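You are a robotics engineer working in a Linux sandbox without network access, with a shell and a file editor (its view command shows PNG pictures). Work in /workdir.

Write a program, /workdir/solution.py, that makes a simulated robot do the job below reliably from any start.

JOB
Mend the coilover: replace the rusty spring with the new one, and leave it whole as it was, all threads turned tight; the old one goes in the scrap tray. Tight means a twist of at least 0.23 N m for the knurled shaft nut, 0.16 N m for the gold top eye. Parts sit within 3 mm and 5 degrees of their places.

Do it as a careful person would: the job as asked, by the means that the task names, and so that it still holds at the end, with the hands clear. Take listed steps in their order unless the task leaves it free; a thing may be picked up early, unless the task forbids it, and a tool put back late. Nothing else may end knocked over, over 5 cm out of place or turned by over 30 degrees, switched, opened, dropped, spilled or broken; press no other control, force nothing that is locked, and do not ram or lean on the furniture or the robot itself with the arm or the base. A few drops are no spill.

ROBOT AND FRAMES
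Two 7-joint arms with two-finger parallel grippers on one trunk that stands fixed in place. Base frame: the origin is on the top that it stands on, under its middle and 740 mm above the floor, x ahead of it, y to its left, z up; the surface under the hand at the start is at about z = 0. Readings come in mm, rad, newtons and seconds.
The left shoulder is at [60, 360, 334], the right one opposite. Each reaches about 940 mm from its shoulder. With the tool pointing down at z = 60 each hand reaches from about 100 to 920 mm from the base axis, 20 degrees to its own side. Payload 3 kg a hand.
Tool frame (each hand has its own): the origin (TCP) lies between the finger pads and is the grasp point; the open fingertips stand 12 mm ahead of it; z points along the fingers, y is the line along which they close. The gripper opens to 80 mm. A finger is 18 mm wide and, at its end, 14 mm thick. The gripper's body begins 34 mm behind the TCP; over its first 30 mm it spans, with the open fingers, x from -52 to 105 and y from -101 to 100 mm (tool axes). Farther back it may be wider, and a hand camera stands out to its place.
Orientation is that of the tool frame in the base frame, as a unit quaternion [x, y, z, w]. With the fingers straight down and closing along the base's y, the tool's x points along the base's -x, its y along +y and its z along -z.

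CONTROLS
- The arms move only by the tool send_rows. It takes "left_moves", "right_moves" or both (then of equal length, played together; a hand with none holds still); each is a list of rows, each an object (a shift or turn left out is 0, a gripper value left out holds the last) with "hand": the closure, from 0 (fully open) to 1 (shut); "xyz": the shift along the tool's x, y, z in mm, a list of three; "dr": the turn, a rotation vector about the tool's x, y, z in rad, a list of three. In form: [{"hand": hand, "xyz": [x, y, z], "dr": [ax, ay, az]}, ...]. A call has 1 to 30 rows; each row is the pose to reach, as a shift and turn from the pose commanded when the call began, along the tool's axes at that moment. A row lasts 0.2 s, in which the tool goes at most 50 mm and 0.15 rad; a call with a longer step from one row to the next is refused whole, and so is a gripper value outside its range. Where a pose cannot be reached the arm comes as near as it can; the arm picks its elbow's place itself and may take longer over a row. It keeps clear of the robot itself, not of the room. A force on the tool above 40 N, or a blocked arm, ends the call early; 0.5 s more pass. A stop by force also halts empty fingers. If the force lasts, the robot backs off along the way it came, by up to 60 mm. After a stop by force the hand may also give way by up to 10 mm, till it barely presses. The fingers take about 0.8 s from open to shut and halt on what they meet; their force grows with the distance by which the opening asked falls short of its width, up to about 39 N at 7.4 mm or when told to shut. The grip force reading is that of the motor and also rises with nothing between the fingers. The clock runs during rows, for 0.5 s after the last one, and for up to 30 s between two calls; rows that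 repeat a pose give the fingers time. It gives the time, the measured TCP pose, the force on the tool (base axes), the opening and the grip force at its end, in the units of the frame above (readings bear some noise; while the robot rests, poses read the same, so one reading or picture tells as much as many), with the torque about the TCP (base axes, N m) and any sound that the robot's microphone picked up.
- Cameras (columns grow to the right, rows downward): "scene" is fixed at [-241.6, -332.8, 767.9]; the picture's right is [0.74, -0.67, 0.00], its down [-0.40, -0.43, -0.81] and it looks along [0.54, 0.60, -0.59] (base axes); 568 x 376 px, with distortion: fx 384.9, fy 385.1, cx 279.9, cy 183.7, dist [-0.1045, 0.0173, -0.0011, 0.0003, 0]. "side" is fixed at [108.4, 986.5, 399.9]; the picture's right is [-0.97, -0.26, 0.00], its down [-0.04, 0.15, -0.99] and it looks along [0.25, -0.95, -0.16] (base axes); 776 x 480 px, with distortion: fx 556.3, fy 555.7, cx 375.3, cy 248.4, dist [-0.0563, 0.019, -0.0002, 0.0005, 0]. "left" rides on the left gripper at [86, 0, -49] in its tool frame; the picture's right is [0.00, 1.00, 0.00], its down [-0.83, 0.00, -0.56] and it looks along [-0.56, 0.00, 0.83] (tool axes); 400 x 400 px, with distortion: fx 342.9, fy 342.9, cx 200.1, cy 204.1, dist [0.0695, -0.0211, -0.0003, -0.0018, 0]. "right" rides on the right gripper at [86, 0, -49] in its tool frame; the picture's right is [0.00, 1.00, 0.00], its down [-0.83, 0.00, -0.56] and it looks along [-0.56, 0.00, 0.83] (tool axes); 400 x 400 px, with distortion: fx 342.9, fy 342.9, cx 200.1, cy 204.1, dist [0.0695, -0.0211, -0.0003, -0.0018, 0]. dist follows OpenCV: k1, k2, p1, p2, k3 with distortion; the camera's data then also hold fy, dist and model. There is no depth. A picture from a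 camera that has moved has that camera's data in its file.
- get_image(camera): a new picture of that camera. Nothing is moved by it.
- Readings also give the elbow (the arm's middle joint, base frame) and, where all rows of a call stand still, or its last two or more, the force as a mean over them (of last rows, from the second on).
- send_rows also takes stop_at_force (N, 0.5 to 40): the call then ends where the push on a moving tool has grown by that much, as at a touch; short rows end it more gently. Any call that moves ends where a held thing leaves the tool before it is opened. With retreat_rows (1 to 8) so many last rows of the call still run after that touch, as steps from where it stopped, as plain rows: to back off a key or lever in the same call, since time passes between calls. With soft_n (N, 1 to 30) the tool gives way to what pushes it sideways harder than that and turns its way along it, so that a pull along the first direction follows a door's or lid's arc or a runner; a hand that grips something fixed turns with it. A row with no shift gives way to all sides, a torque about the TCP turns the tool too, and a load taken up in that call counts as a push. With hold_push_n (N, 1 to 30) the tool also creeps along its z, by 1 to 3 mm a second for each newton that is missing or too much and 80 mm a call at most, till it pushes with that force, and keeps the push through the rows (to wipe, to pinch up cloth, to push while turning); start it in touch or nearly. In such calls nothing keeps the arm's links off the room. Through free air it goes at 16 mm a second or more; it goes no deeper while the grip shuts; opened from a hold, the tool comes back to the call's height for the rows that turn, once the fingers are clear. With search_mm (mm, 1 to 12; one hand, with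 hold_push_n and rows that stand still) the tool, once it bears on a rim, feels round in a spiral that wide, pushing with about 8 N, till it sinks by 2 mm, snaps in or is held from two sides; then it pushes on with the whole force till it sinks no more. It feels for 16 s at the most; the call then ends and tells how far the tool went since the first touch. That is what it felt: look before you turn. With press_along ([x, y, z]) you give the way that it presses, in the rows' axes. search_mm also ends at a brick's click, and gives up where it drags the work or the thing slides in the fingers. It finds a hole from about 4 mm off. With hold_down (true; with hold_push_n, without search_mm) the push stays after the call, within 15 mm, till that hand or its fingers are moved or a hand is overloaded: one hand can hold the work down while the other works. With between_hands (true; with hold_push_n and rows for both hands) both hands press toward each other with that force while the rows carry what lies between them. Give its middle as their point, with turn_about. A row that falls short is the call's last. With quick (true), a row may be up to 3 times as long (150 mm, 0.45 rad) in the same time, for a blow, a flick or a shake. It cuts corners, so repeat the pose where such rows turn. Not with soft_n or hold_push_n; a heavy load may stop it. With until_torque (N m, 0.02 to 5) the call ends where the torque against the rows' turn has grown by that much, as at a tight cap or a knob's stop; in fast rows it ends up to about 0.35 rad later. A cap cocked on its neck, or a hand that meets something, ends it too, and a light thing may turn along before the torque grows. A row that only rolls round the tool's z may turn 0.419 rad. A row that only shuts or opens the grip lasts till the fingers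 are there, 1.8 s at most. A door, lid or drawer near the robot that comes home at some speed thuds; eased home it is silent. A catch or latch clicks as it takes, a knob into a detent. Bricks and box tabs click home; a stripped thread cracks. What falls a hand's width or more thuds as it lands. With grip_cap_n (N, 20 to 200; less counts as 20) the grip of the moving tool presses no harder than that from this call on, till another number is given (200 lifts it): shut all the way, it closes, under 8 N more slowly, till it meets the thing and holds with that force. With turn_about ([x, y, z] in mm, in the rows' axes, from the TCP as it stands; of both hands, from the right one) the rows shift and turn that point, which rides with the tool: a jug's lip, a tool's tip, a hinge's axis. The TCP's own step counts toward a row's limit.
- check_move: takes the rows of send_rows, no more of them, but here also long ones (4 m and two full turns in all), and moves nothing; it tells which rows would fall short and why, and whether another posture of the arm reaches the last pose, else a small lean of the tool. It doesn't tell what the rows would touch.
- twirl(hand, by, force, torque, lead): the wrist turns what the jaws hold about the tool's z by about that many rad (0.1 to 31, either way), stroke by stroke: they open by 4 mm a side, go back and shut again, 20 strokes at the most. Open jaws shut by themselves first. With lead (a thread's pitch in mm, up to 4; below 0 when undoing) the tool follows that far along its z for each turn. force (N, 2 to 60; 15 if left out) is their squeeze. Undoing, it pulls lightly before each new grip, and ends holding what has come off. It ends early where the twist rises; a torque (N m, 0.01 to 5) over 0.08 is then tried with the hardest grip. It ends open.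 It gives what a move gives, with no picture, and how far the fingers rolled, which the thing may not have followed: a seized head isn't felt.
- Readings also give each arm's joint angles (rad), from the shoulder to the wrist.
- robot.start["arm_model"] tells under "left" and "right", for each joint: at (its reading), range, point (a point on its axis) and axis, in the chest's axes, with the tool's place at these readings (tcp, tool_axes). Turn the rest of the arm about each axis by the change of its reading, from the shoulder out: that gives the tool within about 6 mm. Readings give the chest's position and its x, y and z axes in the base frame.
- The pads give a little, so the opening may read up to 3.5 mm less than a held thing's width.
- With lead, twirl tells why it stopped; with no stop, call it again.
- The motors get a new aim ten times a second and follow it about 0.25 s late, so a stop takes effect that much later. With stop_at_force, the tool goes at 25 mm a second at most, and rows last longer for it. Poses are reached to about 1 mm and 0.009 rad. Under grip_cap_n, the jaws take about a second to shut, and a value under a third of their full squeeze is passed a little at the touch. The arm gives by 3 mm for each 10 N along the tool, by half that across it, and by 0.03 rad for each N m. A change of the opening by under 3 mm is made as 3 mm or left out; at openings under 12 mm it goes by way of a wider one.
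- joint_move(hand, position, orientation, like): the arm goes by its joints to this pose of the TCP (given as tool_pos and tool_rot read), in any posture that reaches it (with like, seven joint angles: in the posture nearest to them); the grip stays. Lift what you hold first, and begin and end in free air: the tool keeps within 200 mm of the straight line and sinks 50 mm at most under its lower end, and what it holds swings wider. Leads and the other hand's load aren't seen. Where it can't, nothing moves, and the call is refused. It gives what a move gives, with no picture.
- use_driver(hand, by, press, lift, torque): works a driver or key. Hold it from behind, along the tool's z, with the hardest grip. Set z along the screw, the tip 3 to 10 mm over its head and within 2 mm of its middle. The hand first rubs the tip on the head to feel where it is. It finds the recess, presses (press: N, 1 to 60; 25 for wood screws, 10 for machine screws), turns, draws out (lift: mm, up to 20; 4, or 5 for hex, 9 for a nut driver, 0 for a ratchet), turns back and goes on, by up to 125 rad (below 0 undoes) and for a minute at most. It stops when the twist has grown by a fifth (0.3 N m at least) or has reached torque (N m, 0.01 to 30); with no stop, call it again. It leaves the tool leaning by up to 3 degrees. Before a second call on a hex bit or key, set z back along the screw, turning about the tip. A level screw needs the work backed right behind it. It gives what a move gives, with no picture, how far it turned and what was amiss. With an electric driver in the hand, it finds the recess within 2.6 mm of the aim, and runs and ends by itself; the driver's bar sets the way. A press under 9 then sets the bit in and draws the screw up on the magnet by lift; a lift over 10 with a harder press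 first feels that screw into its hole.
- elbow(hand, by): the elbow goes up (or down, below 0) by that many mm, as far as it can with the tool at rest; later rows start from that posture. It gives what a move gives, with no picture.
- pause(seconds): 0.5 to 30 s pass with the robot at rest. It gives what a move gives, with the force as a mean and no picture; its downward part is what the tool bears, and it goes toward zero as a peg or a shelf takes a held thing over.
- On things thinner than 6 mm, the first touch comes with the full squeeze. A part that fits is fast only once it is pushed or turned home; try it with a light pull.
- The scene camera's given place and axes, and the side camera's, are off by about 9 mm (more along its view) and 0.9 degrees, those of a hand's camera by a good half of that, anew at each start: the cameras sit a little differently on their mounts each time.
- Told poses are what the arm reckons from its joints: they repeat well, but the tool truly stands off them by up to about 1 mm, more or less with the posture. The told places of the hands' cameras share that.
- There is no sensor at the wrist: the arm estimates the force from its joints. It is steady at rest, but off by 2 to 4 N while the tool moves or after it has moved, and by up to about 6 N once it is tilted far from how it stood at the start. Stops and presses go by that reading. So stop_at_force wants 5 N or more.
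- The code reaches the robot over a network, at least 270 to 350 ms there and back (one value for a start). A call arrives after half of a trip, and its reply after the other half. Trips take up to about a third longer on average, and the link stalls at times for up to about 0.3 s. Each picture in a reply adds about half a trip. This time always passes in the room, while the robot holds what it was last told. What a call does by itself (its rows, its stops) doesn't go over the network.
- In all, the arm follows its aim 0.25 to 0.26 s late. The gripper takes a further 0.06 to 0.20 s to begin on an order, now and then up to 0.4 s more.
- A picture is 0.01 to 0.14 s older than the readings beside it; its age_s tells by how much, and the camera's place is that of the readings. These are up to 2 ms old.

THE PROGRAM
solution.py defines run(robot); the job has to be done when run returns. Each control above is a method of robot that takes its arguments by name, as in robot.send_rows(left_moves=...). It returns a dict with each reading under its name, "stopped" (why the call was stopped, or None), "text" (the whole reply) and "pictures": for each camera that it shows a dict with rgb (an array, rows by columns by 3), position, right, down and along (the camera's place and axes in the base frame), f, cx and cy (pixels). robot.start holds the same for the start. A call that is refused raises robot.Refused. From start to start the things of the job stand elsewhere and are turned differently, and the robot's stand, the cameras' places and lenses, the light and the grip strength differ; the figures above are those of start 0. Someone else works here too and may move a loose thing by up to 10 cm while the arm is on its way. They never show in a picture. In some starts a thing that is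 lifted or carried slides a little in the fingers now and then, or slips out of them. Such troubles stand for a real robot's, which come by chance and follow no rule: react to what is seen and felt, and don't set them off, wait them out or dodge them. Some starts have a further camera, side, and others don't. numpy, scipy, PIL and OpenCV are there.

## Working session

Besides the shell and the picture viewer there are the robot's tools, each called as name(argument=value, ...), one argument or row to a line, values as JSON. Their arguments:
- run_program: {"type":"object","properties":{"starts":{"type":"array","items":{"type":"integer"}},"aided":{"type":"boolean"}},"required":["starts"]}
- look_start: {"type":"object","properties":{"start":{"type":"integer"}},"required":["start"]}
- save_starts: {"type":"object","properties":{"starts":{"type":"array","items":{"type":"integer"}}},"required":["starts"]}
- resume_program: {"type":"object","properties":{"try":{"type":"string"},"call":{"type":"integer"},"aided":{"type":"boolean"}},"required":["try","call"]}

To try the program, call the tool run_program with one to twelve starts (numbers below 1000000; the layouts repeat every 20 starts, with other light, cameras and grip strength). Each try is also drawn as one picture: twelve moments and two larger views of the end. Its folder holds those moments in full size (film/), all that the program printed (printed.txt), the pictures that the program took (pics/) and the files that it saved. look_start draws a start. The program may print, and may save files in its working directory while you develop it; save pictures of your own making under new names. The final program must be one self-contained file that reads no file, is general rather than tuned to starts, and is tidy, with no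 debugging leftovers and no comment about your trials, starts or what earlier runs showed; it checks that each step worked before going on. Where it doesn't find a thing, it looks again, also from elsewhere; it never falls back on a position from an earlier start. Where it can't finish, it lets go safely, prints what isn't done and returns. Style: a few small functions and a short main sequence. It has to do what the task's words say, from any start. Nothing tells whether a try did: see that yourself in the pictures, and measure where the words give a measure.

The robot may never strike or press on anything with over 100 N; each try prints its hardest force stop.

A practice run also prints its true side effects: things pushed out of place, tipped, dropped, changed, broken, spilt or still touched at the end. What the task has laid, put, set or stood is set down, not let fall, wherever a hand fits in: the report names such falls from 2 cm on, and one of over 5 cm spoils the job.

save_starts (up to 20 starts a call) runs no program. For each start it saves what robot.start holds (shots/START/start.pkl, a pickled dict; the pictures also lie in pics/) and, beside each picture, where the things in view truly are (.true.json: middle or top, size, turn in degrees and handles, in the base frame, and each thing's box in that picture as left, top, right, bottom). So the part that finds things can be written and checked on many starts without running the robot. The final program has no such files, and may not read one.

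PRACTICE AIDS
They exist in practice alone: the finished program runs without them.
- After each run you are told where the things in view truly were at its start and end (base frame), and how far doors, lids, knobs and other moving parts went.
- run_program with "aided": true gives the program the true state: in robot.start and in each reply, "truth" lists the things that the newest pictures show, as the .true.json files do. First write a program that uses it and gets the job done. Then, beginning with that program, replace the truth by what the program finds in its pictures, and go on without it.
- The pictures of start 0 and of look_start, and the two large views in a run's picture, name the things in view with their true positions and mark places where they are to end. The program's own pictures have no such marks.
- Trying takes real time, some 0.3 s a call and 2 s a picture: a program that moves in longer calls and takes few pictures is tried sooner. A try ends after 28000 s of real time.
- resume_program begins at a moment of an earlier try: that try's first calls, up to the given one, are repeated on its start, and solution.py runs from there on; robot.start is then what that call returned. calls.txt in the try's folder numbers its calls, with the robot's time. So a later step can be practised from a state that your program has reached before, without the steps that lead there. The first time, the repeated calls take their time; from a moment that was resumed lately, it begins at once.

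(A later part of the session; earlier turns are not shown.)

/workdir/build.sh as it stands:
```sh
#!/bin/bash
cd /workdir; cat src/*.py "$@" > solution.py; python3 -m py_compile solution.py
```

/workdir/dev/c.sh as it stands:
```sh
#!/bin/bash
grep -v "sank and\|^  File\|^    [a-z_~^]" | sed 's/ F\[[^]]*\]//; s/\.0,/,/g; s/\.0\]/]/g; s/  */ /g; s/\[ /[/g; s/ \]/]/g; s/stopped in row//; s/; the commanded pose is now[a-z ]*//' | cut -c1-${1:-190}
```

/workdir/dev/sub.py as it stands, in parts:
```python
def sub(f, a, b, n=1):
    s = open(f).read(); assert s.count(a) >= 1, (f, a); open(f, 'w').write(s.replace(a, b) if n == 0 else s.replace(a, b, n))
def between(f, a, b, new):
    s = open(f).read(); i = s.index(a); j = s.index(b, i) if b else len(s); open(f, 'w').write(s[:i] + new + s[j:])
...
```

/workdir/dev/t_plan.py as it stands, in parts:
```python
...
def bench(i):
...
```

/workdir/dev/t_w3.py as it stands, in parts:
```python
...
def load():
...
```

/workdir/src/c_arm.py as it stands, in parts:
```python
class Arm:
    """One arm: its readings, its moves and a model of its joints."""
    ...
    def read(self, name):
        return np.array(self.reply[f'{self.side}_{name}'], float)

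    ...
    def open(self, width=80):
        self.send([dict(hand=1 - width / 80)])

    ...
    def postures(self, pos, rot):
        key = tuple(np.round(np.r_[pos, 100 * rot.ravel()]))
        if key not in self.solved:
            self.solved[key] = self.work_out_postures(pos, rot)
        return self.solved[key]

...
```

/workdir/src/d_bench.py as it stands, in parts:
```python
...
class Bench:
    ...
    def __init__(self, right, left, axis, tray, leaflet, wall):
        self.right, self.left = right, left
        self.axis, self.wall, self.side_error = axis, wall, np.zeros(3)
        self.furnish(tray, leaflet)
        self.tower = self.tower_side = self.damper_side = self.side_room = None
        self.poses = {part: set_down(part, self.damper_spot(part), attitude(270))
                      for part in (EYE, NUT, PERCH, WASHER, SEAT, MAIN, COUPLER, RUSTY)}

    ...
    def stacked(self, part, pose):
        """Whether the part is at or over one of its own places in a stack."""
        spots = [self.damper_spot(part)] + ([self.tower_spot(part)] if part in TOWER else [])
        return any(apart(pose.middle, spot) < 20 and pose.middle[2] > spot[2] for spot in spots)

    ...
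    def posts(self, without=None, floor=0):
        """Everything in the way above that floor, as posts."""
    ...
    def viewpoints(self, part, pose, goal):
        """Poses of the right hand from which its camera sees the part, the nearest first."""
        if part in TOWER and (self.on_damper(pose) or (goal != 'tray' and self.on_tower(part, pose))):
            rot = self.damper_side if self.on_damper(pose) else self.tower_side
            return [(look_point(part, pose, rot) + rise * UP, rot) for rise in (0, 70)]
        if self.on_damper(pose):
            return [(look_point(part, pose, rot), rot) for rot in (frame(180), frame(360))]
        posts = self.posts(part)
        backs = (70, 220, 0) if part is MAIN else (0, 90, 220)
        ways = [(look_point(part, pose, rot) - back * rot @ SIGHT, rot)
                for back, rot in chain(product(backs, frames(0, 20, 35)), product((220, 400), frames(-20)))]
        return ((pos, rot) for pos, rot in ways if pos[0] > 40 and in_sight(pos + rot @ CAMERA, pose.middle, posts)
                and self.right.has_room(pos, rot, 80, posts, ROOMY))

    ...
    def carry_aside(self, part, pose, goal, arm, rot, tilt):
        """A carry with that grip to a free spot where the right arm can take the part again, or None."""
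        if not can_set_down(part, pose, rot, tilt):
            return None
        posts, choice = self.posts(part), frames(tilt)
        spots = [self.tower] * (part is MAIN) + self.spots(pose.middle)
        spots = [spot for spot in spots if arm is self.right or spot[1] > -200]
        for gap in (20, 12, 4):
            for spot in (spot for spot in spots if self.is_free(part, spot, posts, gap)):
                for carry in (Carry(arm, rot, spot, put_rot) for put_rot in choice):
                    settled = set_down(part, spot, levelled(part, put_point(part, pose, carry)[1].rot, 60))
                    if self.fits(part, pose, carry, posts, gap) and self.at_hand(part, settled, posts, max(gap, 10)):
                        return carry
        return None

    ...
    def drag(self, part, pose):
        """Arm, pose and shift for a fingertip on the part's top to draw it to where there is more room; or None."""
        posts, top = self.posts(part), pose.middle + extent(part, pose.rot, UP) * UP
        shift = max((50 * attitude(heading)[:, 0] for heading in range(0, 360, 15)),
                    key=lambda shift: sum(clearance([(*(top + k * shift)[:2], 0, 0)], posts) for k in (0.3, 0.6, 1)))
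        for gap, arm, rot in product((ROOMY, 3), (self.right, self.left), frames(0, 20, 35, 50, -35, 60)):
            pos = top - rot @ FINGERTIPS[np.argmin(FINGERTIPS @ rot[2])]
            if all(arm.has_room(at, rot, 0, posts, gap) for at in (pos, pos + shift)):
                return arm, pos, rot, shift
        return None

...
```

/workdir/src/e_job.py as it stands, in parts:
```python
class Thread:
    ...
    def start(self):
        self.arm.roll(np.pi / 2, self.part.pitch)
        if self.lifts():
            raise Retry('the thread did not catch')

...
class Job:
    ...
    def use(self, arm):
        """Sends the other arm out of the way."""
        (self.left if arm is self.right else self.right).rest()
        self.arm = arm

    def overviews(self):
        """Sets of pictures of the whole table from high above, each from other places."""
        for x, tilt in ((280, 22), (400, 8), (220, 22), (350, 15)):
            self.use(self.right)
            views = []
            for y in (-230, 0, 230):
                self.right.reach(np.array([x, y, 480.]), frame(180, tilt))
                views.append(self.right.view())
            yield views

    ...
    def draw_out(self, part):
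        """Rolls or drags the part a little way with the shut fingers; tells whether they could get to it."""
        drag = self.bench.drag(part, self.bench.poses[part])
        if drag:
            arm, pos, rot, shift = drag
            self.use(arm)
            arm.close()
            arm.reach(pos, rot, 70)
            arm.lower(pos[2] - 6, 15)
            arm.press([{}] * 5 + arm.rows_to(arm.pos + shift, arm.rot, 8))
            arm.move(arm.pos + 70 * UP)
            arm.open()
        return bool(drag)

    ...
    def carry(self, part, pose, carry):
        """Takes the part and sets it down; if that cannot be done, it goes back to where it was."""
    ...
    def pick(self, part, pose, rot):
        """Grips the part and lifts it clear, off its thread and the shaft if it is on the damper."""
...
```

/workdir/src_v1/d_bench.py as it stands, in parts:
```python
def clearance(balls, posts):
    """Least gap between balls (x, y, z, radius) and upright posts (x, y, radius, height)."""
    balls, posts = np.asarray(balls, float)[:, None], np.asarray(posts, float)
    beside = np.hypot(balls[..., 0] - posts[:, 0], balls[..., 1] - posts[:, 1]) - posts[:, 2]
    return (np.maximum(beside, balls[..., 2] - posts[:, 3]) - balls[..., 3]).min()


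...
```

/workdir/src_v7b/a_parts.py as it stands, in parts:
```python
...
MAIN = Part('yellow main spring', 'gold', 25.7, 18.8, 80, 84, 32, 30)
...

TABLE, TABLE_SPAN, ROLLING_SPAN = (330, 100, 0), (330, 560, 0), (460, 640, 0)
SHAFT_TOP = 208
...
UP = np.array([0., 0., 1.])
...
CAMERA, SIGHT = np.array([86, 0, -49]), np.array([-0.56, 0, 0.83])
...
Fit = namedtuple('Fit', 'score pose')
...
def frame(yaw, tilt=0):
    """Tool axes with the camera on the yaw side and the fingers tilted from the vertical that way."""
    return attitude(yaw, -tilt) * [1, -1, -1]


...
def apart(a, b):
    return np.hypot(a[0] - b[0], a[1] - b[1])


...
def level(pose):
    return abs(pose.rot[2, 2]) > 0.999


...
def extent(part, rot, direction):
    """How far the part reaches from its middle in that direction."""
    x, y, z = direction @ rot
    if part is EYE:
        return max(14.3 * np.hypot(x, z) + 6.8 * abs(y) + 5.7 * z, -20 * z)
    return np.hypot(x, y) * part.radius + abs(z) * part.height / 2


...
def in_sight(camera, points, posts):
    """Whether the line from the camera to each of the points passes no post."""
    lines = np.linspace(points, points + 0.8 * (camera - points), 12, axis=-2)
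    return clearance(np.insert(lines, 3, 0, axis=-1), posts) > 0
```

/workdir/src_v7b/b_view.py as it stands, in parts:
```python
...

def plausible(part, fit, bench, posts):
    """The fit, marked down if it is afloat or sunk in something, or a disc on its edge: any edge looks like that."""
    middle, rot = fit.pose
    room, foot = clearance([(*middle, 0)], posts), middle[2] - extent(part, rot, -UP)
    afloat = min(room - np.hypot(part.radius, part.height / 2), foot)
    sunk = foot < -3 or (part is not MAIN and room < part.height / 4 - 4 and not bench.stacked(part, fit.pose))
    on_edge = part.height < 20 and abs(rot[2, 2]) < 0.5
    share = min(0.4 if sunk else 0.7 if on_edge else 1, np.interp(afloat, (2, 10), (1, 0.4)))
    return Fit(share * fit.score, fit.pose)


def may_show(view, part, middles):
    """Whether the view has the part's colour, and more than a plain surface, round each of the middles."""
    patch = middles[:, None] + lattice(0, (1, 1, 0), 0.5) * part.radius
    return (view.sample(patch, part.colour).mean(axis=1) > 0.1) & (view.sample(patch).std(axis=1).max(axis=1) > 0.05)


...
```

```bash
cd /workdir && sed -n 168,200p runs/049_start378/log.txt | dev/c.sh 190; echo; tac runs/049_start334/log.txt | sed '/INJECT/q' | tac | grep "plan\|pick\|put\|drag\|drawn" | dev/c.sh 150 | sed -n 8,40p; for s in 345 372; do echo "=== $s"; tac runs/049_start$s/log.txt | sed '/INJECT/q' | tac | dev/c.sh 150 | head -14; done
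```

```text
look main t2220 r90/72 0.20 [394.7 100.5 33.7] tilt 90 err None None 
 furnish [array([7.8, 1.]), array([24. , 0.2])]
look main t2283 r45/0 0.55 [517.3 13.8 25.7] tilt 90 err None None 
 plan main tower () None
look perch t2326 r30/-1 0.61 [441.9 -59.6 6.] tilt 0 err None None 
 plan perch table () r90/20 > [340 -180 0] 285/20
 pick t2356 r90/20 [442.4 -58.7 15.6] w49.5 [] dev 2 9
 STOP t2358 [442.3 -60.1 206.3]  6 (right hand): the held thing left the tool[]
 put RAISED it slipped out of the fingers t2358 r90/20 [442.3 -60.1 206.3] w0.0 [] dev 0 0
yellow main spring: it slipped out of the fingers
look main t2396 r240/0 0.54 [517.6 13.9 25.7] tilt 90 err None None 
 plan main tower () None
look perch t2438 r195/0 0.65 [425.8 -61.9 6.] tilt 0 err None None 
look perch t2480 r195/0 0.64 [425.9 -61.8 6.] tilt 0 err None None 
 plan perch table () r90/20 > [340 -180 0] 285/20
 pick t2504 r90/20 [426.7 -61.8 15.8] w49.5 [] dev 2 16
 put t2519 r285/20 [340.7 -180.6 15.6] w49.5 [] dev 0 0
look main t2553 r240/0 0.53 [518.8 15.8 25.7] tilt 90 err None None 
 plan main table () None
look main t2587 r300/0 0.55 [518.1 13.8 25.7] tilt 90 err None None 
 plan main table ([-7],) None
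 drag main ('r180/0', array([527.1, 13.8, 63.4]), array([-43.3, -25. , 0.]))
 drawn True t2613 r180/0 [484.6 -11.7 129.8] w80.0 []
look main t2639 r300/0 0.55 [478.5 -10.6 25.7] tilt 90 err None None 
look main t2668 r195/0 0.57 [478.2 -10.3 25.7] tilt 90 err None None 
 plan main tower () None
look main t2703 r195/0 0.56 [478.5 -10.3 25.7] tilt 90 err None None 
 plan main table ([-7],) r79/50 > [220 100 0] 30/50
 pick RAISED something is in the way of the fingers t2725 r79/50 [485.2 19.5 61.8] w73.1 [] dev 1 7
yellow main spring: something is in the way of the fingers
look main t2760 r60/0 0.57 [478.2 -10.4 25.7] tilt 90 err None None 
 plan main tower () None
look main t2795 r60/0 0.57 [477.9 -11.7 25.7] tilt 90 err None None 

 pick t946 l51/0 [208.1 -209.2 32.8] w51.0 [([225, -189, 26], -40, 90)] dev 3 9
 put t954 l45/0 [198.6 -201.4 32.5] w51.0 [([217, -184, 26], -46, 90)] dev 3 8
 plan main tower () r225/60 > [180 -200 0] 255/60
 pick RAISED something is in the way of the fingers t996 r225/60 [195.7 -206.8 71.7] w73.0 [([218, -183, 26], -47, 90)] dev 1 3
 plan main tower () l43/0 > [220 -180 0] 45/0
 pick t1053 l43/0 [196. -202.6 29.8] w51.0 [([218, -183, 26], -47, 90)] dev 9 22
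 put t1061 l45/0 [198.1 -202.1 29.7] w51.0 [([219, -181, 26], -46, 90)] dev 9 22
 plan main tower () l45/0 > [220 -180 0] 45/0
 pick t1121 l45/0 [197.1 -200.9 30.] w51.0 [([218, -180, 26], -46, 90)] dev 3 7
 put t1129 l45/0 [199.9 -201.7 29.9] w51.0 [([221, -181, 26], -46, 90)] dev 2 5
 plan main tower () l44/0 > [220 -180 0] 45/0
 pick t1189 l44/0 [197.3 -199.7 29.5] w51.0 [([220, -178, 26], -47, 90)] dev 3 6
 put t1198 l45/0 [198.7 -201.7 29.3] w51.0 [([221, -180, 26], -46, 90)] dev 2 5
 plan main tower () l45/0 > [220 -180 0] 45/0
 pick t1256 l45/0 [197.8 -201.6 29.7] w51.0 [([221, -179, 26], -46, 90)] dev 2 4
 put t1265 l45/0 [199.9 -201.4 29.8] w51.0 [([223, -179, 26], -46, 90)] dev 4 9
 plan main tower () l47/0 > [220 -180 0] 45/0
 pick t1322 l47/0 [202.7 -200.6 29.6] w51.0 [([222, -180, 26], -43, 90)] dev 4 11
 put t1331 l45/0 [199.4 -201.7 29.6] w51.0 [([219, -182, 26], -45, 90)] dev 4 10
 plan main tower () l45/0 > [220 -180 0] 45/0
 pick t1390 l45/0 [198. -201.6 30.2] w51.0 [([220, -180, 26], -46, 90)] dev 3 6
 put t1398 l45/0 [197.6 -202. 30.4] w51.0 [([220, -180, 26], -45, 90)] dev 2 6
 plan main tower () l45/0 > [220 -180 0] 45/0
 pick t1457 l45/0 [197.5 -199.7 29.2] w51.0 [([219, -179, 26], -46, 90)] dev 2 5
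 put t1465 l45/0 [198.2 -201.6 28.9] w51.0 [([220, -181, 26], -46, 90)] dev 3 7
 plan main tower () l45/0 > [220 -180 0] 45/0
 pick t1523 l45/0 [199. -200.7 30.1] w51.0 [([220, -181, 26], -46, 90)] dev 5 13
 put t1531 l45/0 [198.1 -202.2 30.2] w51.0 [([219, -182, 26], -46, 90)] dev 4 12
 plan main tower () l44/0 > [220 -180 0] 45/0
 pick t1588 l44/0 [197.1 -201.6 29.2] w51.0 [([219, -181, 26], -47, 90)] dev 1 4
 put t1596 l45/0 [198.3 -200.8 29.2] w51.0 [([220, -180, 26], -46, 90)] dev 3 6
 plan main tower () l45/0 > [220 -180 0] 45/0
 pick t1654 l45/0 [199.6 -199.2 29.4] w51.0 [([220, -180, 26], -46, 90)] dev 1 5
=== 345
 INJECT [366.4 115.8 297.9] [34.8 7.9 0.] [([685, 270, 26], 39, 90)]
yellow main spring: it slipped out of the fingers
look main t955 r90/72 0.09 [388.5 162. 33.7] tilt 90 err [-283.5 -97. 7.7] tt 90 BAD
 furnish [array([4. , 0.2]), array([11.5, -3.6])]
look main t1013 r30/0 0.26 [330.3 64.2 33.7] tilt 90 err [-341.7 -194.8 7.7] tt 90 BAD
look main t1044 r330/0 0.31 [404.6 64.4 28.6] tilt 92 err [-267.4 -194.6 2.6] tt 90 BAD
look main t1069 r285/0 0.40 [337.3 69.3 34.1] tilt 82 err [-334.7 -189.7 8.1] tt 90 BAD
look main t1096 r75/0 0.24 [400.3 127.4 108.6] tilt 75 err [-271.7 -131.6 82.6] tt 90 BAD
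look main t1144 r45/0 0.16 [403. 74.8 33.7] tilt 90 err [-269. -184.2 7.7] tt 90 BAD
look main t1165 r225/0 0.30 [331.3 61.5 33.7] tilt 90 err [-340.7 -197.5 7.7] tt 90 BAD
look main t1185 r45/35 0.53 [673. 261.8 25.7] tilt 90 err [1. 2.8 -0.3] tt 90 
look main t1203 r60/35 0.62 [671. 257.5 31.] tilt 91 err [-1. -1.5 5.] tt 90 BAD
 plan main tower () None
look main t1228 r60/35 0.59 [670.8 256.5 31.] tilt 91 err [-1.2 -2.5 5.] tt 90 BAD
=== 372
 INJECT [319.9 16.1 298.] [27.4 -12.2 0.] [([702, 24, 26], 41, 90)]
yellow main spring: it slipped out of the fingers
look main t2495 r90/72 0.12 [293.4 56.2 33.7] tilt 90 err [-406.6 34.2 7.7] tt 90 BAD
 furnish [array([6.4, 1.1]), array([12.3, -0.9])]
look main t2554 r30/0 0.24 [281.5 -29.9 33.7] tilt 90 err [-418.5 -51.9 7.7] tt 90 BAD
look main t2579 r315/0 0.33 [352.5 -27.8 32.] tilt 98 err [-347.5 -49.8 6.] tt 90 BAD
look main t2610 r30/0 0.05 [272.8 264. 25.7] tilt 90 err [-427.2 242. -0.3] tt 90 BAD
look main t2648 r255/-20 0.37 [702.9 22. 25.7] tilt 89 err [2.9 0. -0.3] tt 90 
look main t2672 r15/0 0.25 [290.4 -31.6 39.7] tilt 90 err [-409.6 -53.6 13.7] tt 90 BAD
look main t2694 r240/-20 0.41 [704.9 22.3 25.7] tilt 89 err [4.9 0.3 -0.3] tt 90 BAD
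look main t2714 r195/-20 0.35 [704.9 22.7 25.7] tilt 89 err [4.9 0.7 -0.3] tt 90 BAD
look main t2749 r240/0 0.27 [282.9 -25.3 36.5] tilt 74 err [-417.1 -47.3 10.5] tt 90 BAD
look main t2774 r30/0 0.24 [305.1 50.4 105.] tilt 93 err [-394.9 28.4 79.] tt 90 BAD
look main t2800 r15/0 0.16 [355.3 -26.5 29.7] tilt 99 err [-344.7 -48.5 3.7] tt 90 BAD
```

```bash
cd /workdir && cp -r src src_v7c && python3 - <<'EOF'
exec(open('dev/sub.py').read())
# sight test to the part's top
sub(D, """        posts = self.posts(part)
        backs =""", """        posts, top = self.posts(part), pose.middle + extent(part, pose.rot, UP) * UP
        backs =""")
sub(D, "in_sight(pos + rot @ CAMERA, pose.middle, posts)", "in_sight(pos + rot @ CAMERA, top, posts)")
# lofty fits
between(B, "def plausible(", "def may_show(", '''def plausible(part, fit, bench, posts):
    """The fit, marked down if it is afloat, in or atop something, or a disc on its edge: any edge looks like that."""
    middle, rot = fit.pose
    room, foot = clearance([(*middle, 0)], posts), middle[2] - extent(part, rot, -UP)
    afloat = min(room - np.hypot(part.radius, part.height / 2), foot)
    astray = part is not MAIN and (room < part.height / 4 - 4 or foot > 33) and not bench.stacked(part, fit.pose)
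    on_edge = part.height < 20 and abs(rot[2, 2]) < 0.5
    share = min(0.4 if astray or foot < -3 else 0.7 if on_edge else 1, np.interp(afloat, (2, 10), (1, 0.4)))
    return Fit(share * fit.score, fit.pose)


''')
# no second carry to a place where it lay
sub(D, "        self.tower = self.tower_side = self.damper_side = self.side_room = None\n", "        self.tower = self.tower_side = self.damper_side = self.side_room = None\n        self.lain = []  # where fallen parts were taken from: carrying one back there would gain nothing\n")
sub(D, """        spots = [self.tower] * (part is MAIN) + self.spots(pose.middle)
        spots = [spot for spot in spots if arm is self.right or spot[1] > -200]
""", """        spots = [spot for spot in [self.tower] * (part is MAIN) + self.spots(pose.middle)
                 if (arm is self.right or spot[1] > -200) and all(apart(spot, at) > 60 for at in self.lain)]
""")
sub(J, """        self.use(arm)
        self.pick(part, pose, carry.rot)
""", """        elif not level(pose):
            bench.lain.append(pose.middle)
        self.use(arm)
        self.pick(part, pose, carry.rot)
""")
sub(J, "for x, tilt in ((280, 22), (400, 8), (220, 22), (350, 15)):", "for x, tilt, outwards in ((280, 22, 0), (400, 8, 0), (220, 10, 90), (350, 15, 45)):")
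sub(J, "frame(180, tilt))\n                views", "frame(180 + outwards * (y > 0), tilt))\n                views")
sub(A, "(460, 640, 0)", "(460, 720, 0)")
EOF
grep -n "lain" src/*.py; awk 'length>120' src/*.py; sed -n '/def carry_aside/,/return None$/p' src/d_bench.py | head -20
```

```text
src/b_view.py:194:    """Whether the view has the part's colour, and more than a plain surface, round each of the middles."""
src/d_bench.py:42:        self.lain = []  # where fallen parts were taken from: carrying one back there would gain nothing
src/d_bench.py:203:                 if (arm is self.right or spot[1] > -200) and all(apart(spot, at) > 60 for at in self.lain)]
src/e_job.py:257:            bench.lain.append(pose.middle)
    def carry_aside(self, part, pose, goal, arm, rot, tilt):
        """A carry with that grip to a free spot where the right arm can take the part again, or None."""
        if not can_set_down(part, pose, rot, tilt):
            return None
```

```bash
cd /workdir && ./build.sh && python3 - <<'EOF'
import pickle, numpy as np, solution as S
class R: start=pickle.load(open('shots/0/start.pkl','rb'))
a=S.Arm(R,'right')
np.set_printoptions(precision=2,suppress=True)
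for x,t,o in ((280, 22, 0), (400, 8, 0), (220, 10, 90), (350, 15, 45)):
    for y in (-230,0,230):
        p=a.postures(np.array([x,y,480.]),S.frame(180+o*(y>0),t)); print(x,y,t,o,p and p[1])
EOF
./build.sh dev/log.py dev/fling.py
```

```text
280 -230 22 0 [ 0.47 -0.71 -0.05  2.3   0.14  1.9   0.46]
280 0 22 0 [ 0.9  -0.29 -0.02  1.98  0.29  1.69  0.88]
280 230 22 0 [1.07 0.37 0.04 1.19 0.33 1.75 1.14]
400 -230 8 0 [ 0.35 -0.52 -0.01  2.18  0.04  1.61  0.34]
400 0 8 0 [ 0.77 -0.14  0.    1.84  0.1   1.55  0.77]
400 230 8 0 [1.   0.56 0.02 0.87 0.11 1.78 1.03]
220 -230 10 90 [ 0.65 -1.01 -0.04  2.47  0.07  1.82  0.64]
220 0 10 90 [ 1.1  -0.47 -0.02  2.15  0.15  1.54  1.07]
220 230 10 90 [ 1.32  0.32 -0.    1.24 -0.04  1.76 -0.25]
350 -230 15 45 [ 0.38 -0.59 -0.02  2.22  0.08  1.75  0.37]
350 0 15 45 [ 0.81 -0.19 -0.    1.89  0.19  1.63  0.8 ]
350 230 15 45 None
```

```bash
cd /workdir && sed -i 's/(350, 15, 45)):/(320, 10, 45)):/' src/e_job.py && ./build.sh && python3 - <<'EOF'
import pickle, numpy as np, solution as S
class R: start=pickle.load(open('shots/0/start.pkl','rb'))
a=S.Arm(R,'right')
np.set_printoptions(precision=2,suppress=True)
for x,t,o in ((320, 10, 45),):
    for y in (-230,0,230):
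        p=a.postures(np.array([x,y,480.]),S.frame(180+o*(y>0),t)); print(x,y,t,o,p and p[1])
EOF
./build.sh dev/log.py dev/fling.py
```

```text
320 -230 10 45 [ 0.44 -0.73 -0.02  2.33  0.06  1.71  0.43]
320 0 10 45 [ 0.89 -0.29 -0.01  1.99  0.13  1.56  0.88]
320 230 10 45 [1.13 0.47 0.01 1.   0.06 1.84 0.36]
```

run_program(
  starts=[366,354,348,334,343,364,365,367,369,370,371,373],
  aided=true,
)

```text
start 366: the program ran to its end; ended at 685 s after 361 calls; force stops 0; side effects: none; picture: runs/050_start366/film.png
truly, at the start (base frame, mm): new spring middle [293.0, 332.0, 13.0], turned -109.0 degrees; red spring coupler middle [318.0, 170.0, 80.0], turned -90.0 degrees; yellow main spring middle [318.0, 170.0, 124.0], turned -90.0 degrees; white spring seat middle [318.0, 170.0, 166.0], turned -90.0 degrees; bronze thrust washer middle [318.0, 170.0, 176.0], turned -90.0 degrees; black top perch middle [318.0, 170.0, 186.0], turned -90.0 degrees; knurled shaft nut middle [318.0, 170.0, 197.0], turned -90.0 degrees; gold top eye middle [318.0, 170.0, 223.0], turned -90.0 degrees; rusty spring middle [318.0, 170.0, 63.0], turned -90.0 degrees; scrap top [271.0, -96.0, 4.0], turned -82.0 degrees
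truly, at the end (base frame, mm): new spring middle [293.0, 332.0, 13.0], turned -109.0 degrees; red spring coupler middle [318.0, 170.0, 80.0], turned -90.0 degrees; yellow main spring middle [439.0, 183.0, 26.0], turned 7.0 degrees; white spring seat middle [520.0, -98.0, 6.0], turned -90.0 degrees; bronze thrust washer middle [560.0, -20.0, 4.0], turned -90.0 degrees; black top perch middle [400.0, -99.0, 6.0], turned 45.0 degrees; knurled shaft nut middle [460.0, -38.0, 5.0], turned -59.0 degrees; gold top eye middle [381.0, 21.0, 20.0], turned -29.0 degrees; rusty spring middle [318.0, 170.0, 63.0], turned -90.0 degrees; scrap top [271.0, -96.0, 4.0], turned -82.0 degrees
CRASH V(4.12.0) /io/opencv/modules/imgproc/src/imgwarp.cpp:1713: error: (-215:Assertion failed) dst.cols < SHRT_MAX && dst.rows < SHRT_MAX && src.cols < SHRT_MAX && src.rows < SHRT_MAX in function 'remap'


cpu 29 slips 0 BAD 1 FAIL 0 cv2.error: OpenCV(4.12.0) /io/opencv/modules/imgproc/src/imgwarp.cpp:1713: error: (-215:Assertion fa

start 354: the program ran to its end; ended at 752 s after 362 calls; force stops 0; side effects: none; picture: runs/050_start354/film.png
truly, at the start (base frame, mm): new spring middle [195.0, 152.0, 13.0], turned 146.0 degrees; red spring coupler middle [268.0, 20.0, 80.0], turned -90.0 degrees; yellow main spring middle [268.0, 20.0, 124.0], turned -90.0 degrees; white spring seat middle [268.0, 20.0, 166.0], turned -90.0 degrees; bronze thrust washer middle [268.0, 20.0, 176.0], turned -90.0 degrees; black top perch middle [268.0, 20.0, 186.0], turned -90.0 degrees; knurled shaft nut middle [268.0, 20.0, 197.0], turned -90.0 degrees; gold top eye middle [268.0, 20.0, 223.0], turned -90.0 degrees; rusty spring middle [268.0, 20.0, 63.0], turned -90.0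 degrees; scrap top [443.0, -282.0, 4.0], turned -106.0 degrees; leaflet middle [492.0, 84.0, 133.0], turned -78.0 degrees
truly, at the end (base frame, mm): new spring middle [195.0, 152.0, 13.0], turned 146.0 degrees; red spring coupler middle [268.0, 20.0, 80.0], turned -90.0 degrees; yellow main spring middle [325.0, 260.0, 26.0], turned -31.0 degrees; white spring seat middle [340.0, -180.0, 6.0], turned -90.0 degrees; bronze thrust washer middle [160.0, -41.0, 4.0], turned -150.0 degrees; black top perch middle [295.0, 303.0, 6.0], turned -61.0 degrees; knurled shaft nut middle [220.0, 241.0, 5.0], turned -60.0 degrees; gold top eye middle [360.0, -120.0, 20.0], turned 180.0 degrees; rusty spring middle [268.0, 20.0, 63.0], turned -90.0 degrees; scrap top [443.0, -282.0, 4.0], turned -106.0 degrees
CRASH V(4.12.0) /io/opencv/modules/imgproc/src/imgwarp.cpp:1713: error: (-215:Assertion failed) dst.cols < SHRT_MAX && dst.rows < SHRT_MAX && src.cols < SHRT_MAX && src.rows < SHRT_MAX in function 'remap'


cpu 61 slips 0 BAD 1 FAIL 0 cv2.error: OpenCV(4.12.0) /io/opencv/modules/imgproc/src/imgwarp.cpp:1713: error: (-215:Assertion fa

start 348: the program ran to its end; ended at 744 s after 363 calls; force stops 0; side effects: none; picture: runs/050_start348/film.png
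truly, at the start (base frame, mm): new spring middle [284.0, 224.0, 13.0], turned 17.0 degrees; red spring coupler middle [318.0, 120.0, 80.0], turned -90.0 degrees; yellow main spring middle [318.0, 120.0, 124.0], turned -90.0 degrees; white spring seat middle [318.0, 120.0, 166.0], turned -90.0 degrees; bronze thrust washer middle [318.0, 120.0, 176.0], turned -90.0 degrees; black top perch middle [318.0, 120.0, 186.0], turned -90.0 degrees; knurled shaft nut middle [318.0, 120.0, 197.0], turned -90.0 degrees; gold top eye middle [318.0, 120.0, 223.0], turned -90.0 degrees; rusty spring middle [318.0, 120.0, 63.0], turned -90.0 degrees; scrap top [514.0, -128.0, 4.0], turned -92.0 degrees; leaflet middle [507.0, 319.0, 133.0], turned -98.0 degrees; scrap tray middle [514.0, -128.0, 14.0], turned -92.0 degrees
truly, at the end (base frame, mm): new spring middle [284.0, 224.0, 13.0], turned 17.0 degrees; red spring coupler middle [318.0, 120.0, 80.0], turned -86.0 degrees; yellow main spring middle [489.0, 80.0, 26.0], turned -148.0 degrees; white spring seat middle [321.0, -59.0, 6.0], turned -90.0 degrees; bronze thrust washer middle [199.0, 240.0, 4.0], turned -45.0 degrees; black top perch middle [394.0, -2.0, 6.0], turned -28.0 degrees; knurled shaft nut middle [238.0, 2.0, 5.0], turned -135.0 degrees; gold top eye middle [200.0, 142.0, 20.0], turned -165.0 degrees; rusty spring middle [318.0, 120.0, 63.0], turned -90.0 degrees; scrap top [514.0, -128.0, 4.0], turned -92.0 degrees
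CRASH V(4.12.0) /io/opencv/modules/imgproc/src/imgwarp.cpp:1713: error: (-215:Assertion failed) dst.cols < SHRT_MAX && dst.rows < SHRT_MAX && src.cols < SHRT_MAX && src.rows < SHRT_MAX in function 'remap'


cpu 43 slips 0 BAD 1 FAIL 0 cv2.error: OpenCV(4.12.0) /io/opencv/modules/imgproc/src/imgwarp.cpp:1713: error: (-215:Assertion fa

start 334: the program ran to its end; ended at 787 s after 380 calls; force stops 1, the hardest at 128 N; side effects: none; picture: runs/050_start334/film.png
truly, at the start (base frame, mm): new spring middle [195.0, 152.0, 13.0], turned 146.0 degrees; red spring coupler middle [268.0, 20.0, 80.0], turned -90.0 degrees; yellow main spring middle [268.0, 20.0, 124.0], turned -90.0 degrees; white spring seat middle [268.0, 20.0, 166.0], turned -90.0 degrees; bronze thrust washer middle [268.0, 20.0, 176.0], turned -90.0 degrees; black top perch middle [268.0, 20.0, 186.0], turned -90.0 degrees; knurled shaft nut middle [268.0, 20.0, 197.0], turned -90.0 degrees; gold top eye middle [268.0, 20.0, 223.0], turned -90.0 degrees; rusty spring middle [268.0, 20.0, 63.0], turned -90.0 degrees; scrap top [443.0, -282.0, 4.0], turned -106.0 degrees; leaflet middle [492.0, 84.0, 133.0], turned -78.0 degrees
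truly, at the end (base frame, mm): new spring middle [195.0, 152.0, 13.0], turned 146.0 degrees; red spring coupler middle [267.0, 20.0, 80.0], turned -90.0 degrees; yellow main spring middle [377.0, 69.0, 26.0], turned 9.0 degrees; white spring seat middle [299.0, -119.0, 6.0], turned -105.0 degrees; bronze thrust washer middle [161.0, -39.0, 4.0], turned -149.0 degrees; black top perch middle [281.0, 259.0, 6.0], turned -17.0 degrees; knurled shaft nut middle [200.0, 241.0, 5.0], turned -60.0 degrees; gold top eye middle [382.0, -99.0, 20.0], turned -165.0 degrees; rusty spring middle [268.0, 20.0, 63.0], turned -90.0 degrees; scrap top [443.0, -282.0, 4.0], turned -106.0 degrees
CRASH V(4.12.0) /io/opencv/modules/imgproc/src/imgwarp.cpp:1713: error: (-215:Assertion failed) dst.cols < SHRT_MAX && dst.rows < SHRT_MAX && src.cols < SHRT_MAX && src.rows < SHRT_MAX in function 'remap'


cpu 60 slips 0 BAD 1 FAIL 1 cv2.error: OpenCV(4.12.0) /io/opencv/modules/imgproc/src/imgwarp.cpp:1713: error: (-215:Assertion fa

start 343: the program ran to its end; ended at 748 s after 374 calls; force stops 0; side effects: none; picture: runs/050_start343/film.png
truly, at the start (base frame, mm): new spring middle [220.0, 307.0, 13.0], turned 61.0 degrees; red spring coupler middle [268.0, 170.0, 80.0], turned -90.0 degrees; yellow main spring middle [268.0, 170.0, 124.0], turned -90.0 degrees; white spring seat middle [268.0, 170.0, 166.0], turned -90.0 degrees; bronze thrust washer middle [268.0, 170.0, 176.0], turned -90.0 degrees; black top perch middle [268.0, 170.0, 186.0], turned -90.0 degrees; knurled shaft nut middle [268.0, 170.0, 197.0], turned -90.0 degrees; gold top eye middle [268.0, 170.0, 223.0], turned -90.0 degrees; rusty spring middle [268.0, 170.0, 63.0], turned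 -90.0 degrees; scrap top [457.0, -21.0, 4.0], turned -118.0 degrees; scrap tray middle [457.0, -21.0, 14.0], turned -118.0 degrees
truly, at the end (base frame, mm): new spring middle [220.0, 307.0, 13.0], turned 61.0 degrees; red spring coupler middle [267.0, 170.0, 80.0], turned -90.0 degrees; yellow main spring middle [237.0, 43.0, 26.0], turned 91.0 degrees; white spring seat middle [579.0, -27.0, 6.0], turned -56.0 degrees; bronze thrust washer middle [559.0, 81.0, 4.0], turned -90.0 degrees; black top perch middle [302.0, -59.0, 6.0], turned -60.0 degrees; knurled shaft nut middle [359.0, 60.0, 5.0], turned -15.0 degrees; gold top eye middle [108.0, -63.0, 9.0], turned 164.0 degrees; rusty spring middle [268.0, 170.0, 63.0], turned -90.0 degrees; scrap top [457.0, -21.0, 4.0], turned -118.0 degrees
CRASH V(4.12.0) /io/opencv/modules/imgproc/src/imgwarp.cpp:1713: error: (-215:Assertion failed) dst.cols < SHRT_MAX && dst.rows < SHRT_MAX && src.cols < SHRT_MAX && src.rows < SHRT_MAX in function 'remap'


cpu 45 slips 0 BAD 1 FAIL 0 cv2.error: OpenCV(4.12.0) /io/opencv/modules/imgproc/src/imgwarp.cpp:1713: error: (-215:Assertion fa

start 364: the program ran to its end; ended at 707 s after 364 calls; force stops 0; side effects: none; picture: runs/050_start364/film.png
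truly, at the start (base frame, mm): new spring middle [360.0, 290.0, 13.0], turned -143.0 degrees; red spring coupler middle [368.0, 70.0, 80.0], turned -90.0 degrees; yellow main spring middle [368.0, 70.0, 124.0], turned -90.0 degrees; white spring seat middle [368.0, 70.0, 166.0], turned -90.0 degrees; bronze thrust washer middle [368.0, 70.0, 176.0], turned -90.0 degrees; black top perch middle [368.0, 70.0, 186.0], turned -90.0 degrees; knurled shaft nut middle [368.0, 70.0, 197.0], turned -90.0 degrees; gold top eye middle [368.0, 70.0, 223.0], turned -90.0 degrees; rusty spring middle [368.0, 70.0, 63.0], turned -90.0 degrees; leaflet middle [575.0, 350.0, 133.0], turned -103.0 degrees; scrap tray middle [469.0, -258.0, 14.0], turned -65.0 degrees
truly, at the end (base frame, mm): new spring middle [360.0, 290.0, 13.0], turned -143.0 degrees; red spring coupler middle [368.0, 70.0, 80.0], turned -90.0 degrees; yellow main spring middle [635.0, 139.0, 26.0], turned 113.0 degrees; white spring seat middle [560.0, -39.0, 6.0], turned -120.0 degrees; bronze thrust washer middle [359.0, -99.0, 4.0], turned -90.0 degrees; black top perch middle [461.0, -41.0, 6.0], turned -44.0 degrees; knurled shaft nut middle [279.0, -19.0, 5.0], turned -165.0 degrees; gold top eye middle [280.0, 178.0, 20.0], turned -90.0 degrees; rusty spring middle [368.0, 70.0, 63.0], turned -90.0 degrees; scrap top [469.0, -258.0, 4.0], turned -65.0 degrees
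CRASH V(4.12.0) /io/opencv/modules/imgproc/src/imgwarp.cpp:1713: error: (-215:Assertion failed) dst.cols < SHRT_MAX && dst.rows < SHRT_MAX && src.cols < SHRT_MAX && src.rows < SHRT_MAX in function 'remap'


cpu 32 slips 0 BAD 1 FAIL 0 cv2.error: OpenCV(4.12.0) /io/opencv/modules/imgproc/src/imgwarp.cpp:1713: error: (-215:Assertion fa

start 365: the program ran to its end; ended at 717 s after 364 calls; force stops 1, the hardest at 40 N; side effects: none; picture: runs/050_start365/film.png
truly, at the start (base frame, mm): new spring middle [329.0, 255.0, 13.0], turned -34.0 degrees; red spring coupler middle [368.0, 120.0, 80.0], turned -90.0 degrees; yellow main spring middle [368.0, 120.0, 124.0], turned -90.0 degrees; white spring seat middle [368.0, 120.0, 166.0], turned -90.0 degrees; bronze thrust washer middle [368.0, 120.0, 176.0], turned -90.0 degrees; black top perch middle [368.0, 120.0, 186.0], turned -90.0 degrees; knurled shaft nut middle [368.0, 120.0, 197.0], turned -90.0 degrees; gold top eye middle [368.0, 120.0, 223.0], turned -90.0 degrees; rusty spring middle [368.0, 120.0, 63.0], turned -90.0 degrees; scrap top [438.0, -118.0, 4.0], turned -54.0 degrees; leaflet middle [546.0, 400.0, 133.0], turned -90.0 degrees
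truly, at the end (base frame, mm): new spring middle [329.0, 255.0, 13.0], turned -34.0 degrees; red spring coupler middle [368.0, 120.0, 80.0], turned -91.0 degrees; yellow main spring middle [189.0, 4.0, 26.0], turned 166.0 degrees; white spring seat middle [559.0, -61.0, 6.0], turned -180.0 degrees; bronze thrust washer middle [499.0, -1.0, 4.0], turned -105.0 degrees; black top perch middle [314.0, -65.0, 6.0], turned -80.0 degrees; knurled shaft nut middle [137.0, -66.0, 5.0], turned -90.0 degrees; gold top eye middle [241.0, 219.0, 20.0], turned -105.0 degrees; rusty spring middle [368.0, 120.0, 63.0], turned -90.0 degrees
CRASH V(4.12.0) /io/opencv/modules/imgproc/src/imgwarp.cpp:1713: error: (-215:Assertion failed) dst.cols < SHRT_MAX && dst.rows < SHRT_MAX && src.cols < SHRT_MAX && src.rows < SHRT_MAX in function 'remap'


cpu 31 slips 0 BAD 1 FAIL 0 cv2.error: OpenCV(4.12.0) /io/opencv/modules/imgproc/src/imgwarp.cpp:1713: error: (-215:Assertion fa

start 367: the program ran to its end; ended at 733 s after 367 calls; force stops 0; side effects: none; picture: runs/050_start367/film.png
truly, at the start (base frame, mm): new spring middle [320.0, 423.0, 13.0], turned 24.0 degrees; red spring coupler middle [368.0, 220.0, 80.0], turned -90.0 degrees; yellow main spring middle [368.0, 220.0, 124.0], turned -90.0 degrees; white spring seat middle [368.0, 220.0, 166.0], turned -90.0 degrees; bronze thrust washer middle [368.0, 220.0, 176.0], turned -90.0 degrees; black top perch middle [368.0, 220.0, 186.0], turned -90.0 degrees; knurled shaft nut middle [368.0, 220.0, 197.0], turned -90.0 degrees; gold top eye middle [368.0, 220.0, 223.0], turned -90.0 degrees; rusty spring middle [368.0, 220.0, 63.0], turned -90.0 degrees; scrap top [429.0, -75.0, 4.0], turned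 -118.0 degrees
truly, at the end (base frame, mm): new spring middle [320.0, 423.0, 13.0], turned 24.0 degrees; red spring coupler middle [368.0, 220.0, 80.0], turned -90.0 degrees; yellow main spring middle [445.0, 255.0, 40.0], turned -90.0 degrees; white spring seat middle [561.0, -99.0, 6.0], turned -59.0 degrees; bronze thrust washer middle [299.0, -60.0, 4.0], turned -30.0 degrees; black top perch middle [261.0, 39.0, 6.0], turned -30.0 degrees; knurled shaft nut middle [258.0, 121.0, 5.0], turned -180.0 degrees; gold top eye middle [361.0, 60.0, 20.0], turned -90.0 degrees; rusty spring middle [368.0, 220.0, 63.0], turned -90.0 degrees; scrap top [429.0, -75.0, 4.0], turned -118.0 degrees
CRASH V(4.12.0) /io/opencv/modules/imgproc/src/imgwarp.cpp:1713: error: (-215:Assertion failed) dst.cols < SHRT_MAX && dst.rows < SHRT_MAX && src.cols < SHRT_MAX && src.rows < SHRT_MAX in function 'remap'


cpu 34 slips 0 BAD 1 FAIL 1 cv2.error: OpenCV(4.12.0) /io/opencv/modules/imgproc/src/imgwarp.cpp:1713: error: (-215:Assertion fa

start 369: the program ran to its end; ended at 897 s after 435 calls; force stops 0; side effects: none; picture: runs/050_start369/film.png
truly, at the start (base frame, mm): new spring middle [228.0, 49.0, 13.0], turned -161.0 degrees; red spring coupler middle [318.0, 70.0, 80.0], turned -90.0 degrees; yellow main spring middle [318.0, 70.0, 124.0], turned -90.0 degrees; white spring seat middle [318.0, 70.0, 166.0], turned -90.0 degrees; bronze thrust washer middle [318.0, 70.0, 176.0], turned -90.0 degrees; black top perch middle [318.0, 70.0, 186.0], turned -90.0 degrees; knurled shaft nut middle [318.0, 70.0, 197.0], turned -90.0 degrees; gold top eye middle [318.0, 70.0, 223.0], turned -90.0 degrees; rusty spring middle [318.0, 70.0, 63.0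], turned -90.0 degrees; scrap top [349.0, -222.0, 4.0], turned -51.0 degrees; leaflet middle [544.0, 363.0, 133.0], turned -83.0 degrees
truly, at the end (base frame, mm): new spring middle [228.0, 49.0, 13.0], turned -161.0 degrees; red spring coupler middle [318.0, 70.0, 80.0], turned -92.0 degrees; yellow main spring middle [480.0, -6.0, 26.0], turned 177.0 degrees; white spring seat middle [557.0, 59.0, 6.0], turned -90.0 degrees; bronze thrust washer middle [400.0, -79.0, 4.0], turned -75.0 degrees; black top perch middle [260.0, 239.0, 6.0], turned -75.0 degrees; knurled shaft nut middle [219.0, -40.0, 5.0], turned -135.0 degrees; gold top eye middle [219.0, 141.0, 20.0], turned -75.0 degrees; rusty spring middle [318.0, 70.0, 63.0], turned -90.0 degrees; scrap top [349.0, -222.0, 4.0], turned -51.0 degrees
CRASH V(4.12.0) /io/opencv/modules/imgproc/src/imgwarp.cpp:1713: error: (-215:Assertion failed) dst.cols < SHRT_MAX && dst.rows < SHRT_MAX && src.cols < SHRT_MAX && src.rows < SHRT_MAX in function 'remap'


cpu 45 slips 0 BAD 1 FAIL 0 cv2.error: OpenCV(4.12.0) /io/opencv/modules/imgproc/src/imgwarp.cpp:1713: error: (-215:Assertion fa

start 370: the program ran to its end; ended at 716 s after 364 calls; force stops 0; side effects: none; picture: runs/050_start370/film.png
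truly, at the start (base frame, mm): new spring middle [161.0, 217.0, 13.0], turned -167.0 degrees; red spring coupler middle [268.0, 120.0, 80.0], turned -90.0 degrees; yellow main spring middle [268.0, 120.0, 124.0], turned -90.0 degrees; white spring seat middle [268.0, 120.0, 166.0], turned -90.0 degrees; bronze thrust washer middle [268.0, 120.0, 176.0], turned -90.0 degrees; black top perch middle [268.0, 120.0, 186.0], turned -90.0 degrees; knurled shaft nut middle [268.0, 120.0, 197.0], turned -90.0 degrees; gold top eye middle [268.0, 120.0, 223.0], turned -90.0 degrees; rusty spring middle [268.0, 120.0, 63.0], turned -90.0 degrees; scrap top [251.0, -237.0, 4.0], turned -104.0 degrees; leaflet middle [537.0, 322.0, 133.0], turned -86.0 degrees
truly, at the end (base frame, mm): new spring middle [174.0, 206.0, 13.0], turned -165.0 degrees; red spring coupler middle [268.0, 120.0, 80.0], turned -90.0 degrees; yellow main spring middle [73.0, 218.0, 26.0], turned 59.0 degrees; white spring seat middle [520.0, 2.0, 6.0], turned -90.0 degrees; bronze thrust washer middle [340.0, -119.0, 4.0], turned -76.0 degrees; black top perch middle [440.0, -61.0, 6.0], turned -75.0 degrees; knurled shaft nut middle [360.0, -40.0, 5.0], turned -15.0 degrees; gold top eye middle [260.0, -39.0, 20.0], turned -90.0 degrees; rusty spring middle [268.0, 120.0, 63.0], turned -90.0 degrees; scrap top [251.0, -237.0, 4.0], turned -104.0 degrees
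CRASH V(4.12.0) /io/opencv/modules/imgproc/src/imgwarp.cpp:1713: error: (-215:Assertion failed) dst.cols < SHRT_MAX && dst.rows < SHRT_MAX && src.cols < SHRT_MAX && src.rows < SHRT_MAX in function 'remap'


cpu 35 slips 0 BAD 1 FAIL 0 cv2.error: OpenCV(4.12.0) /io/opencv/modules/imgproc/src/imgwarp.cpp:1713: error: (-215:Assertion fa

start 371: the program ran to its end; ended at 738 s after 370 calls; force stops 0; side effects: none; picture: runs/050_start371/film.png
truly, at the start (base frame, mm): new spring middle [282.0, 338.0, 13.0], turned -160.0 degrees; red spring coupler middle [368.0, 120.0, 80.0], turned -90.0 degrees; yellow main spring middle [368.0, 120.0, 124.0], turned -90.0 degrees; white spring seat middle [368.0, 120.0, 166.0], turned -90.0 degrees; bronze thrust washer middle [368.0, 120.0, 176.0], turned -90.0 degrees; black top perch middle [368.0, 120.0, 186.0], turned -90.0 degrees; knurled shaft nut middle [368.0, 120.0, 197.0], turned -90.0 degrees; gold top eye middle [368.0, 120.0, 223.0], turned -90.0 degrees; rusty spring middle [368.0, 120.0, 63.0], turned -90.0 degrees; scrap top [363.0, -121.0, 4.0], turned -114.0 degrees; scrap tray middle [363.0, -121.0, 14.0], turned -114.0 degrees; leaflet middle [554.0, 213.0, 133.0], turned -81.0 degrees
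truly, at the end (base frame, mm): new spring middle [274.0, 361.0, 13.0], turned -163.0 degrees; red spring coupler middle [368.0, 120.0, 80.0], turned -81.0 degrees; yellow main spring middle [302.0, 313.0, 26.0], turned 108.0 degrees; white spring seat middle [481.0, -200.0, 6.0], turned -75.0 degrees; bronze thrust washer middle [499.0, -101.0, 4.0], turned 30.0 degrees; black top perch middle [200.0, -40.0, 6.0], turned -90.0 degrees; knurled shaft nut middle [280.0, 0.0, 5.0], turned -150.0 degrees; gold top eye middle [275.0, 221.0, 20.0], turned -72.0 degrees; rusty spring middle [368.0, 120.0, 63.0], turned -90.0 degrees; scrap top [363.0, -121.0, 4.0], turned -114.0 degrees
CRASH V(4.12.0) /io/opencv/modules/imgproc/src/imgwarp.cpp:1713: error: (-215:Assertion failed) dst.cols < SHRT_MAX && dst.rows < SHRT_MAX && src.cols < SHRT_MAX && src.rows < SHRT_MAX in function 'remap'


cpu 33 slips 0 BAD 1 FAIL 1 cv2.error: OpenCV(4.12.0) /io/opencv/modules/imgproc/src/imgwarp.cpp:1713: error: (-215:Assertion fa

start 373: the program ran to its end; ended at 713 s after 361 calls; force stops 0; side effects: none; picture: runs/050_start373/film.png
truly, at the start (base frame, mm): new spring middle [343.0, 136.0, 13.0], turned -154.0 degrees; red spring coupler middle [368.0, 20.0, 80.0], turned -90.0 degrees; yellow main spring middle [368.0, 20.0, 124.0], turned -90.0 degrees; white spring seat middle [368.0, 20.0, 166.0], turned -90.0 degrees; black top perch middle [368.0, 20.0, 186.0], turned -90.0 degrees; knurled shaft nut middle [368.0, 20.0, 197.0], turned -90.0 degrees; gold top eye middle [368.0, 20.0, 223.0], turned -90.0 degrees; rusty spring middle [368.0, 20.0, 63.0], turned -90.0 degrees; scrap top [393.0, -186.0, 4.0], turned -90.0 degrees; leaflet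 middle [581.0, 182.0, 133.0], turned -88.0 degrees
truly, at the end (base frame, mm): new spring middle [343.0, 136.0, 13.0], turned -154.0 degrees; red spring coupler middle [368.0, 20.0, 80.0], turned -90.0 degrees; yellow main spring middle [605.0, -86.0, 26.0], turned 41.0 degrees; white spring seat middle [240.0, 261.0, 6.0], turned -60.0 degrees; bronze thrust washer middle [360.0, 242.0, 4.0], turned -90.0 degrees; black top perch middle [501.0, -160.0, 6.0], turned 13.0 degrees; knurled shaft nut middle [300.0, 198.0, 5.0], turned -89.0 degrees; gold top eye middle [221.0, -21.0, 20.0], turned -75.0 degrees; rusty spring middle [368.0, 20.0, 63.0], turned -90.0 degrees; scrap top [393.0, -186.0, 4.0], turned -90.0 degrees
CRASH V(4.12.0) /io/opencv/modules/imgproc/src/imgwarp.cpp:1713: error: (-215:Assertion failed) dst.cols < SHRT_MAX && dst.rows < SHRT_MAX && src.cols < SHRT_MAX && src.rows < SHRT_MAX in function 'remap'


cpu 37 slips 0 BAD 1 FAIL 0 cv2.error: OpenCV(4.12.0) /io/opencv/modules/imgproc/src/imgwarp.cpp:1713: error: (-215:Assertion fa
```

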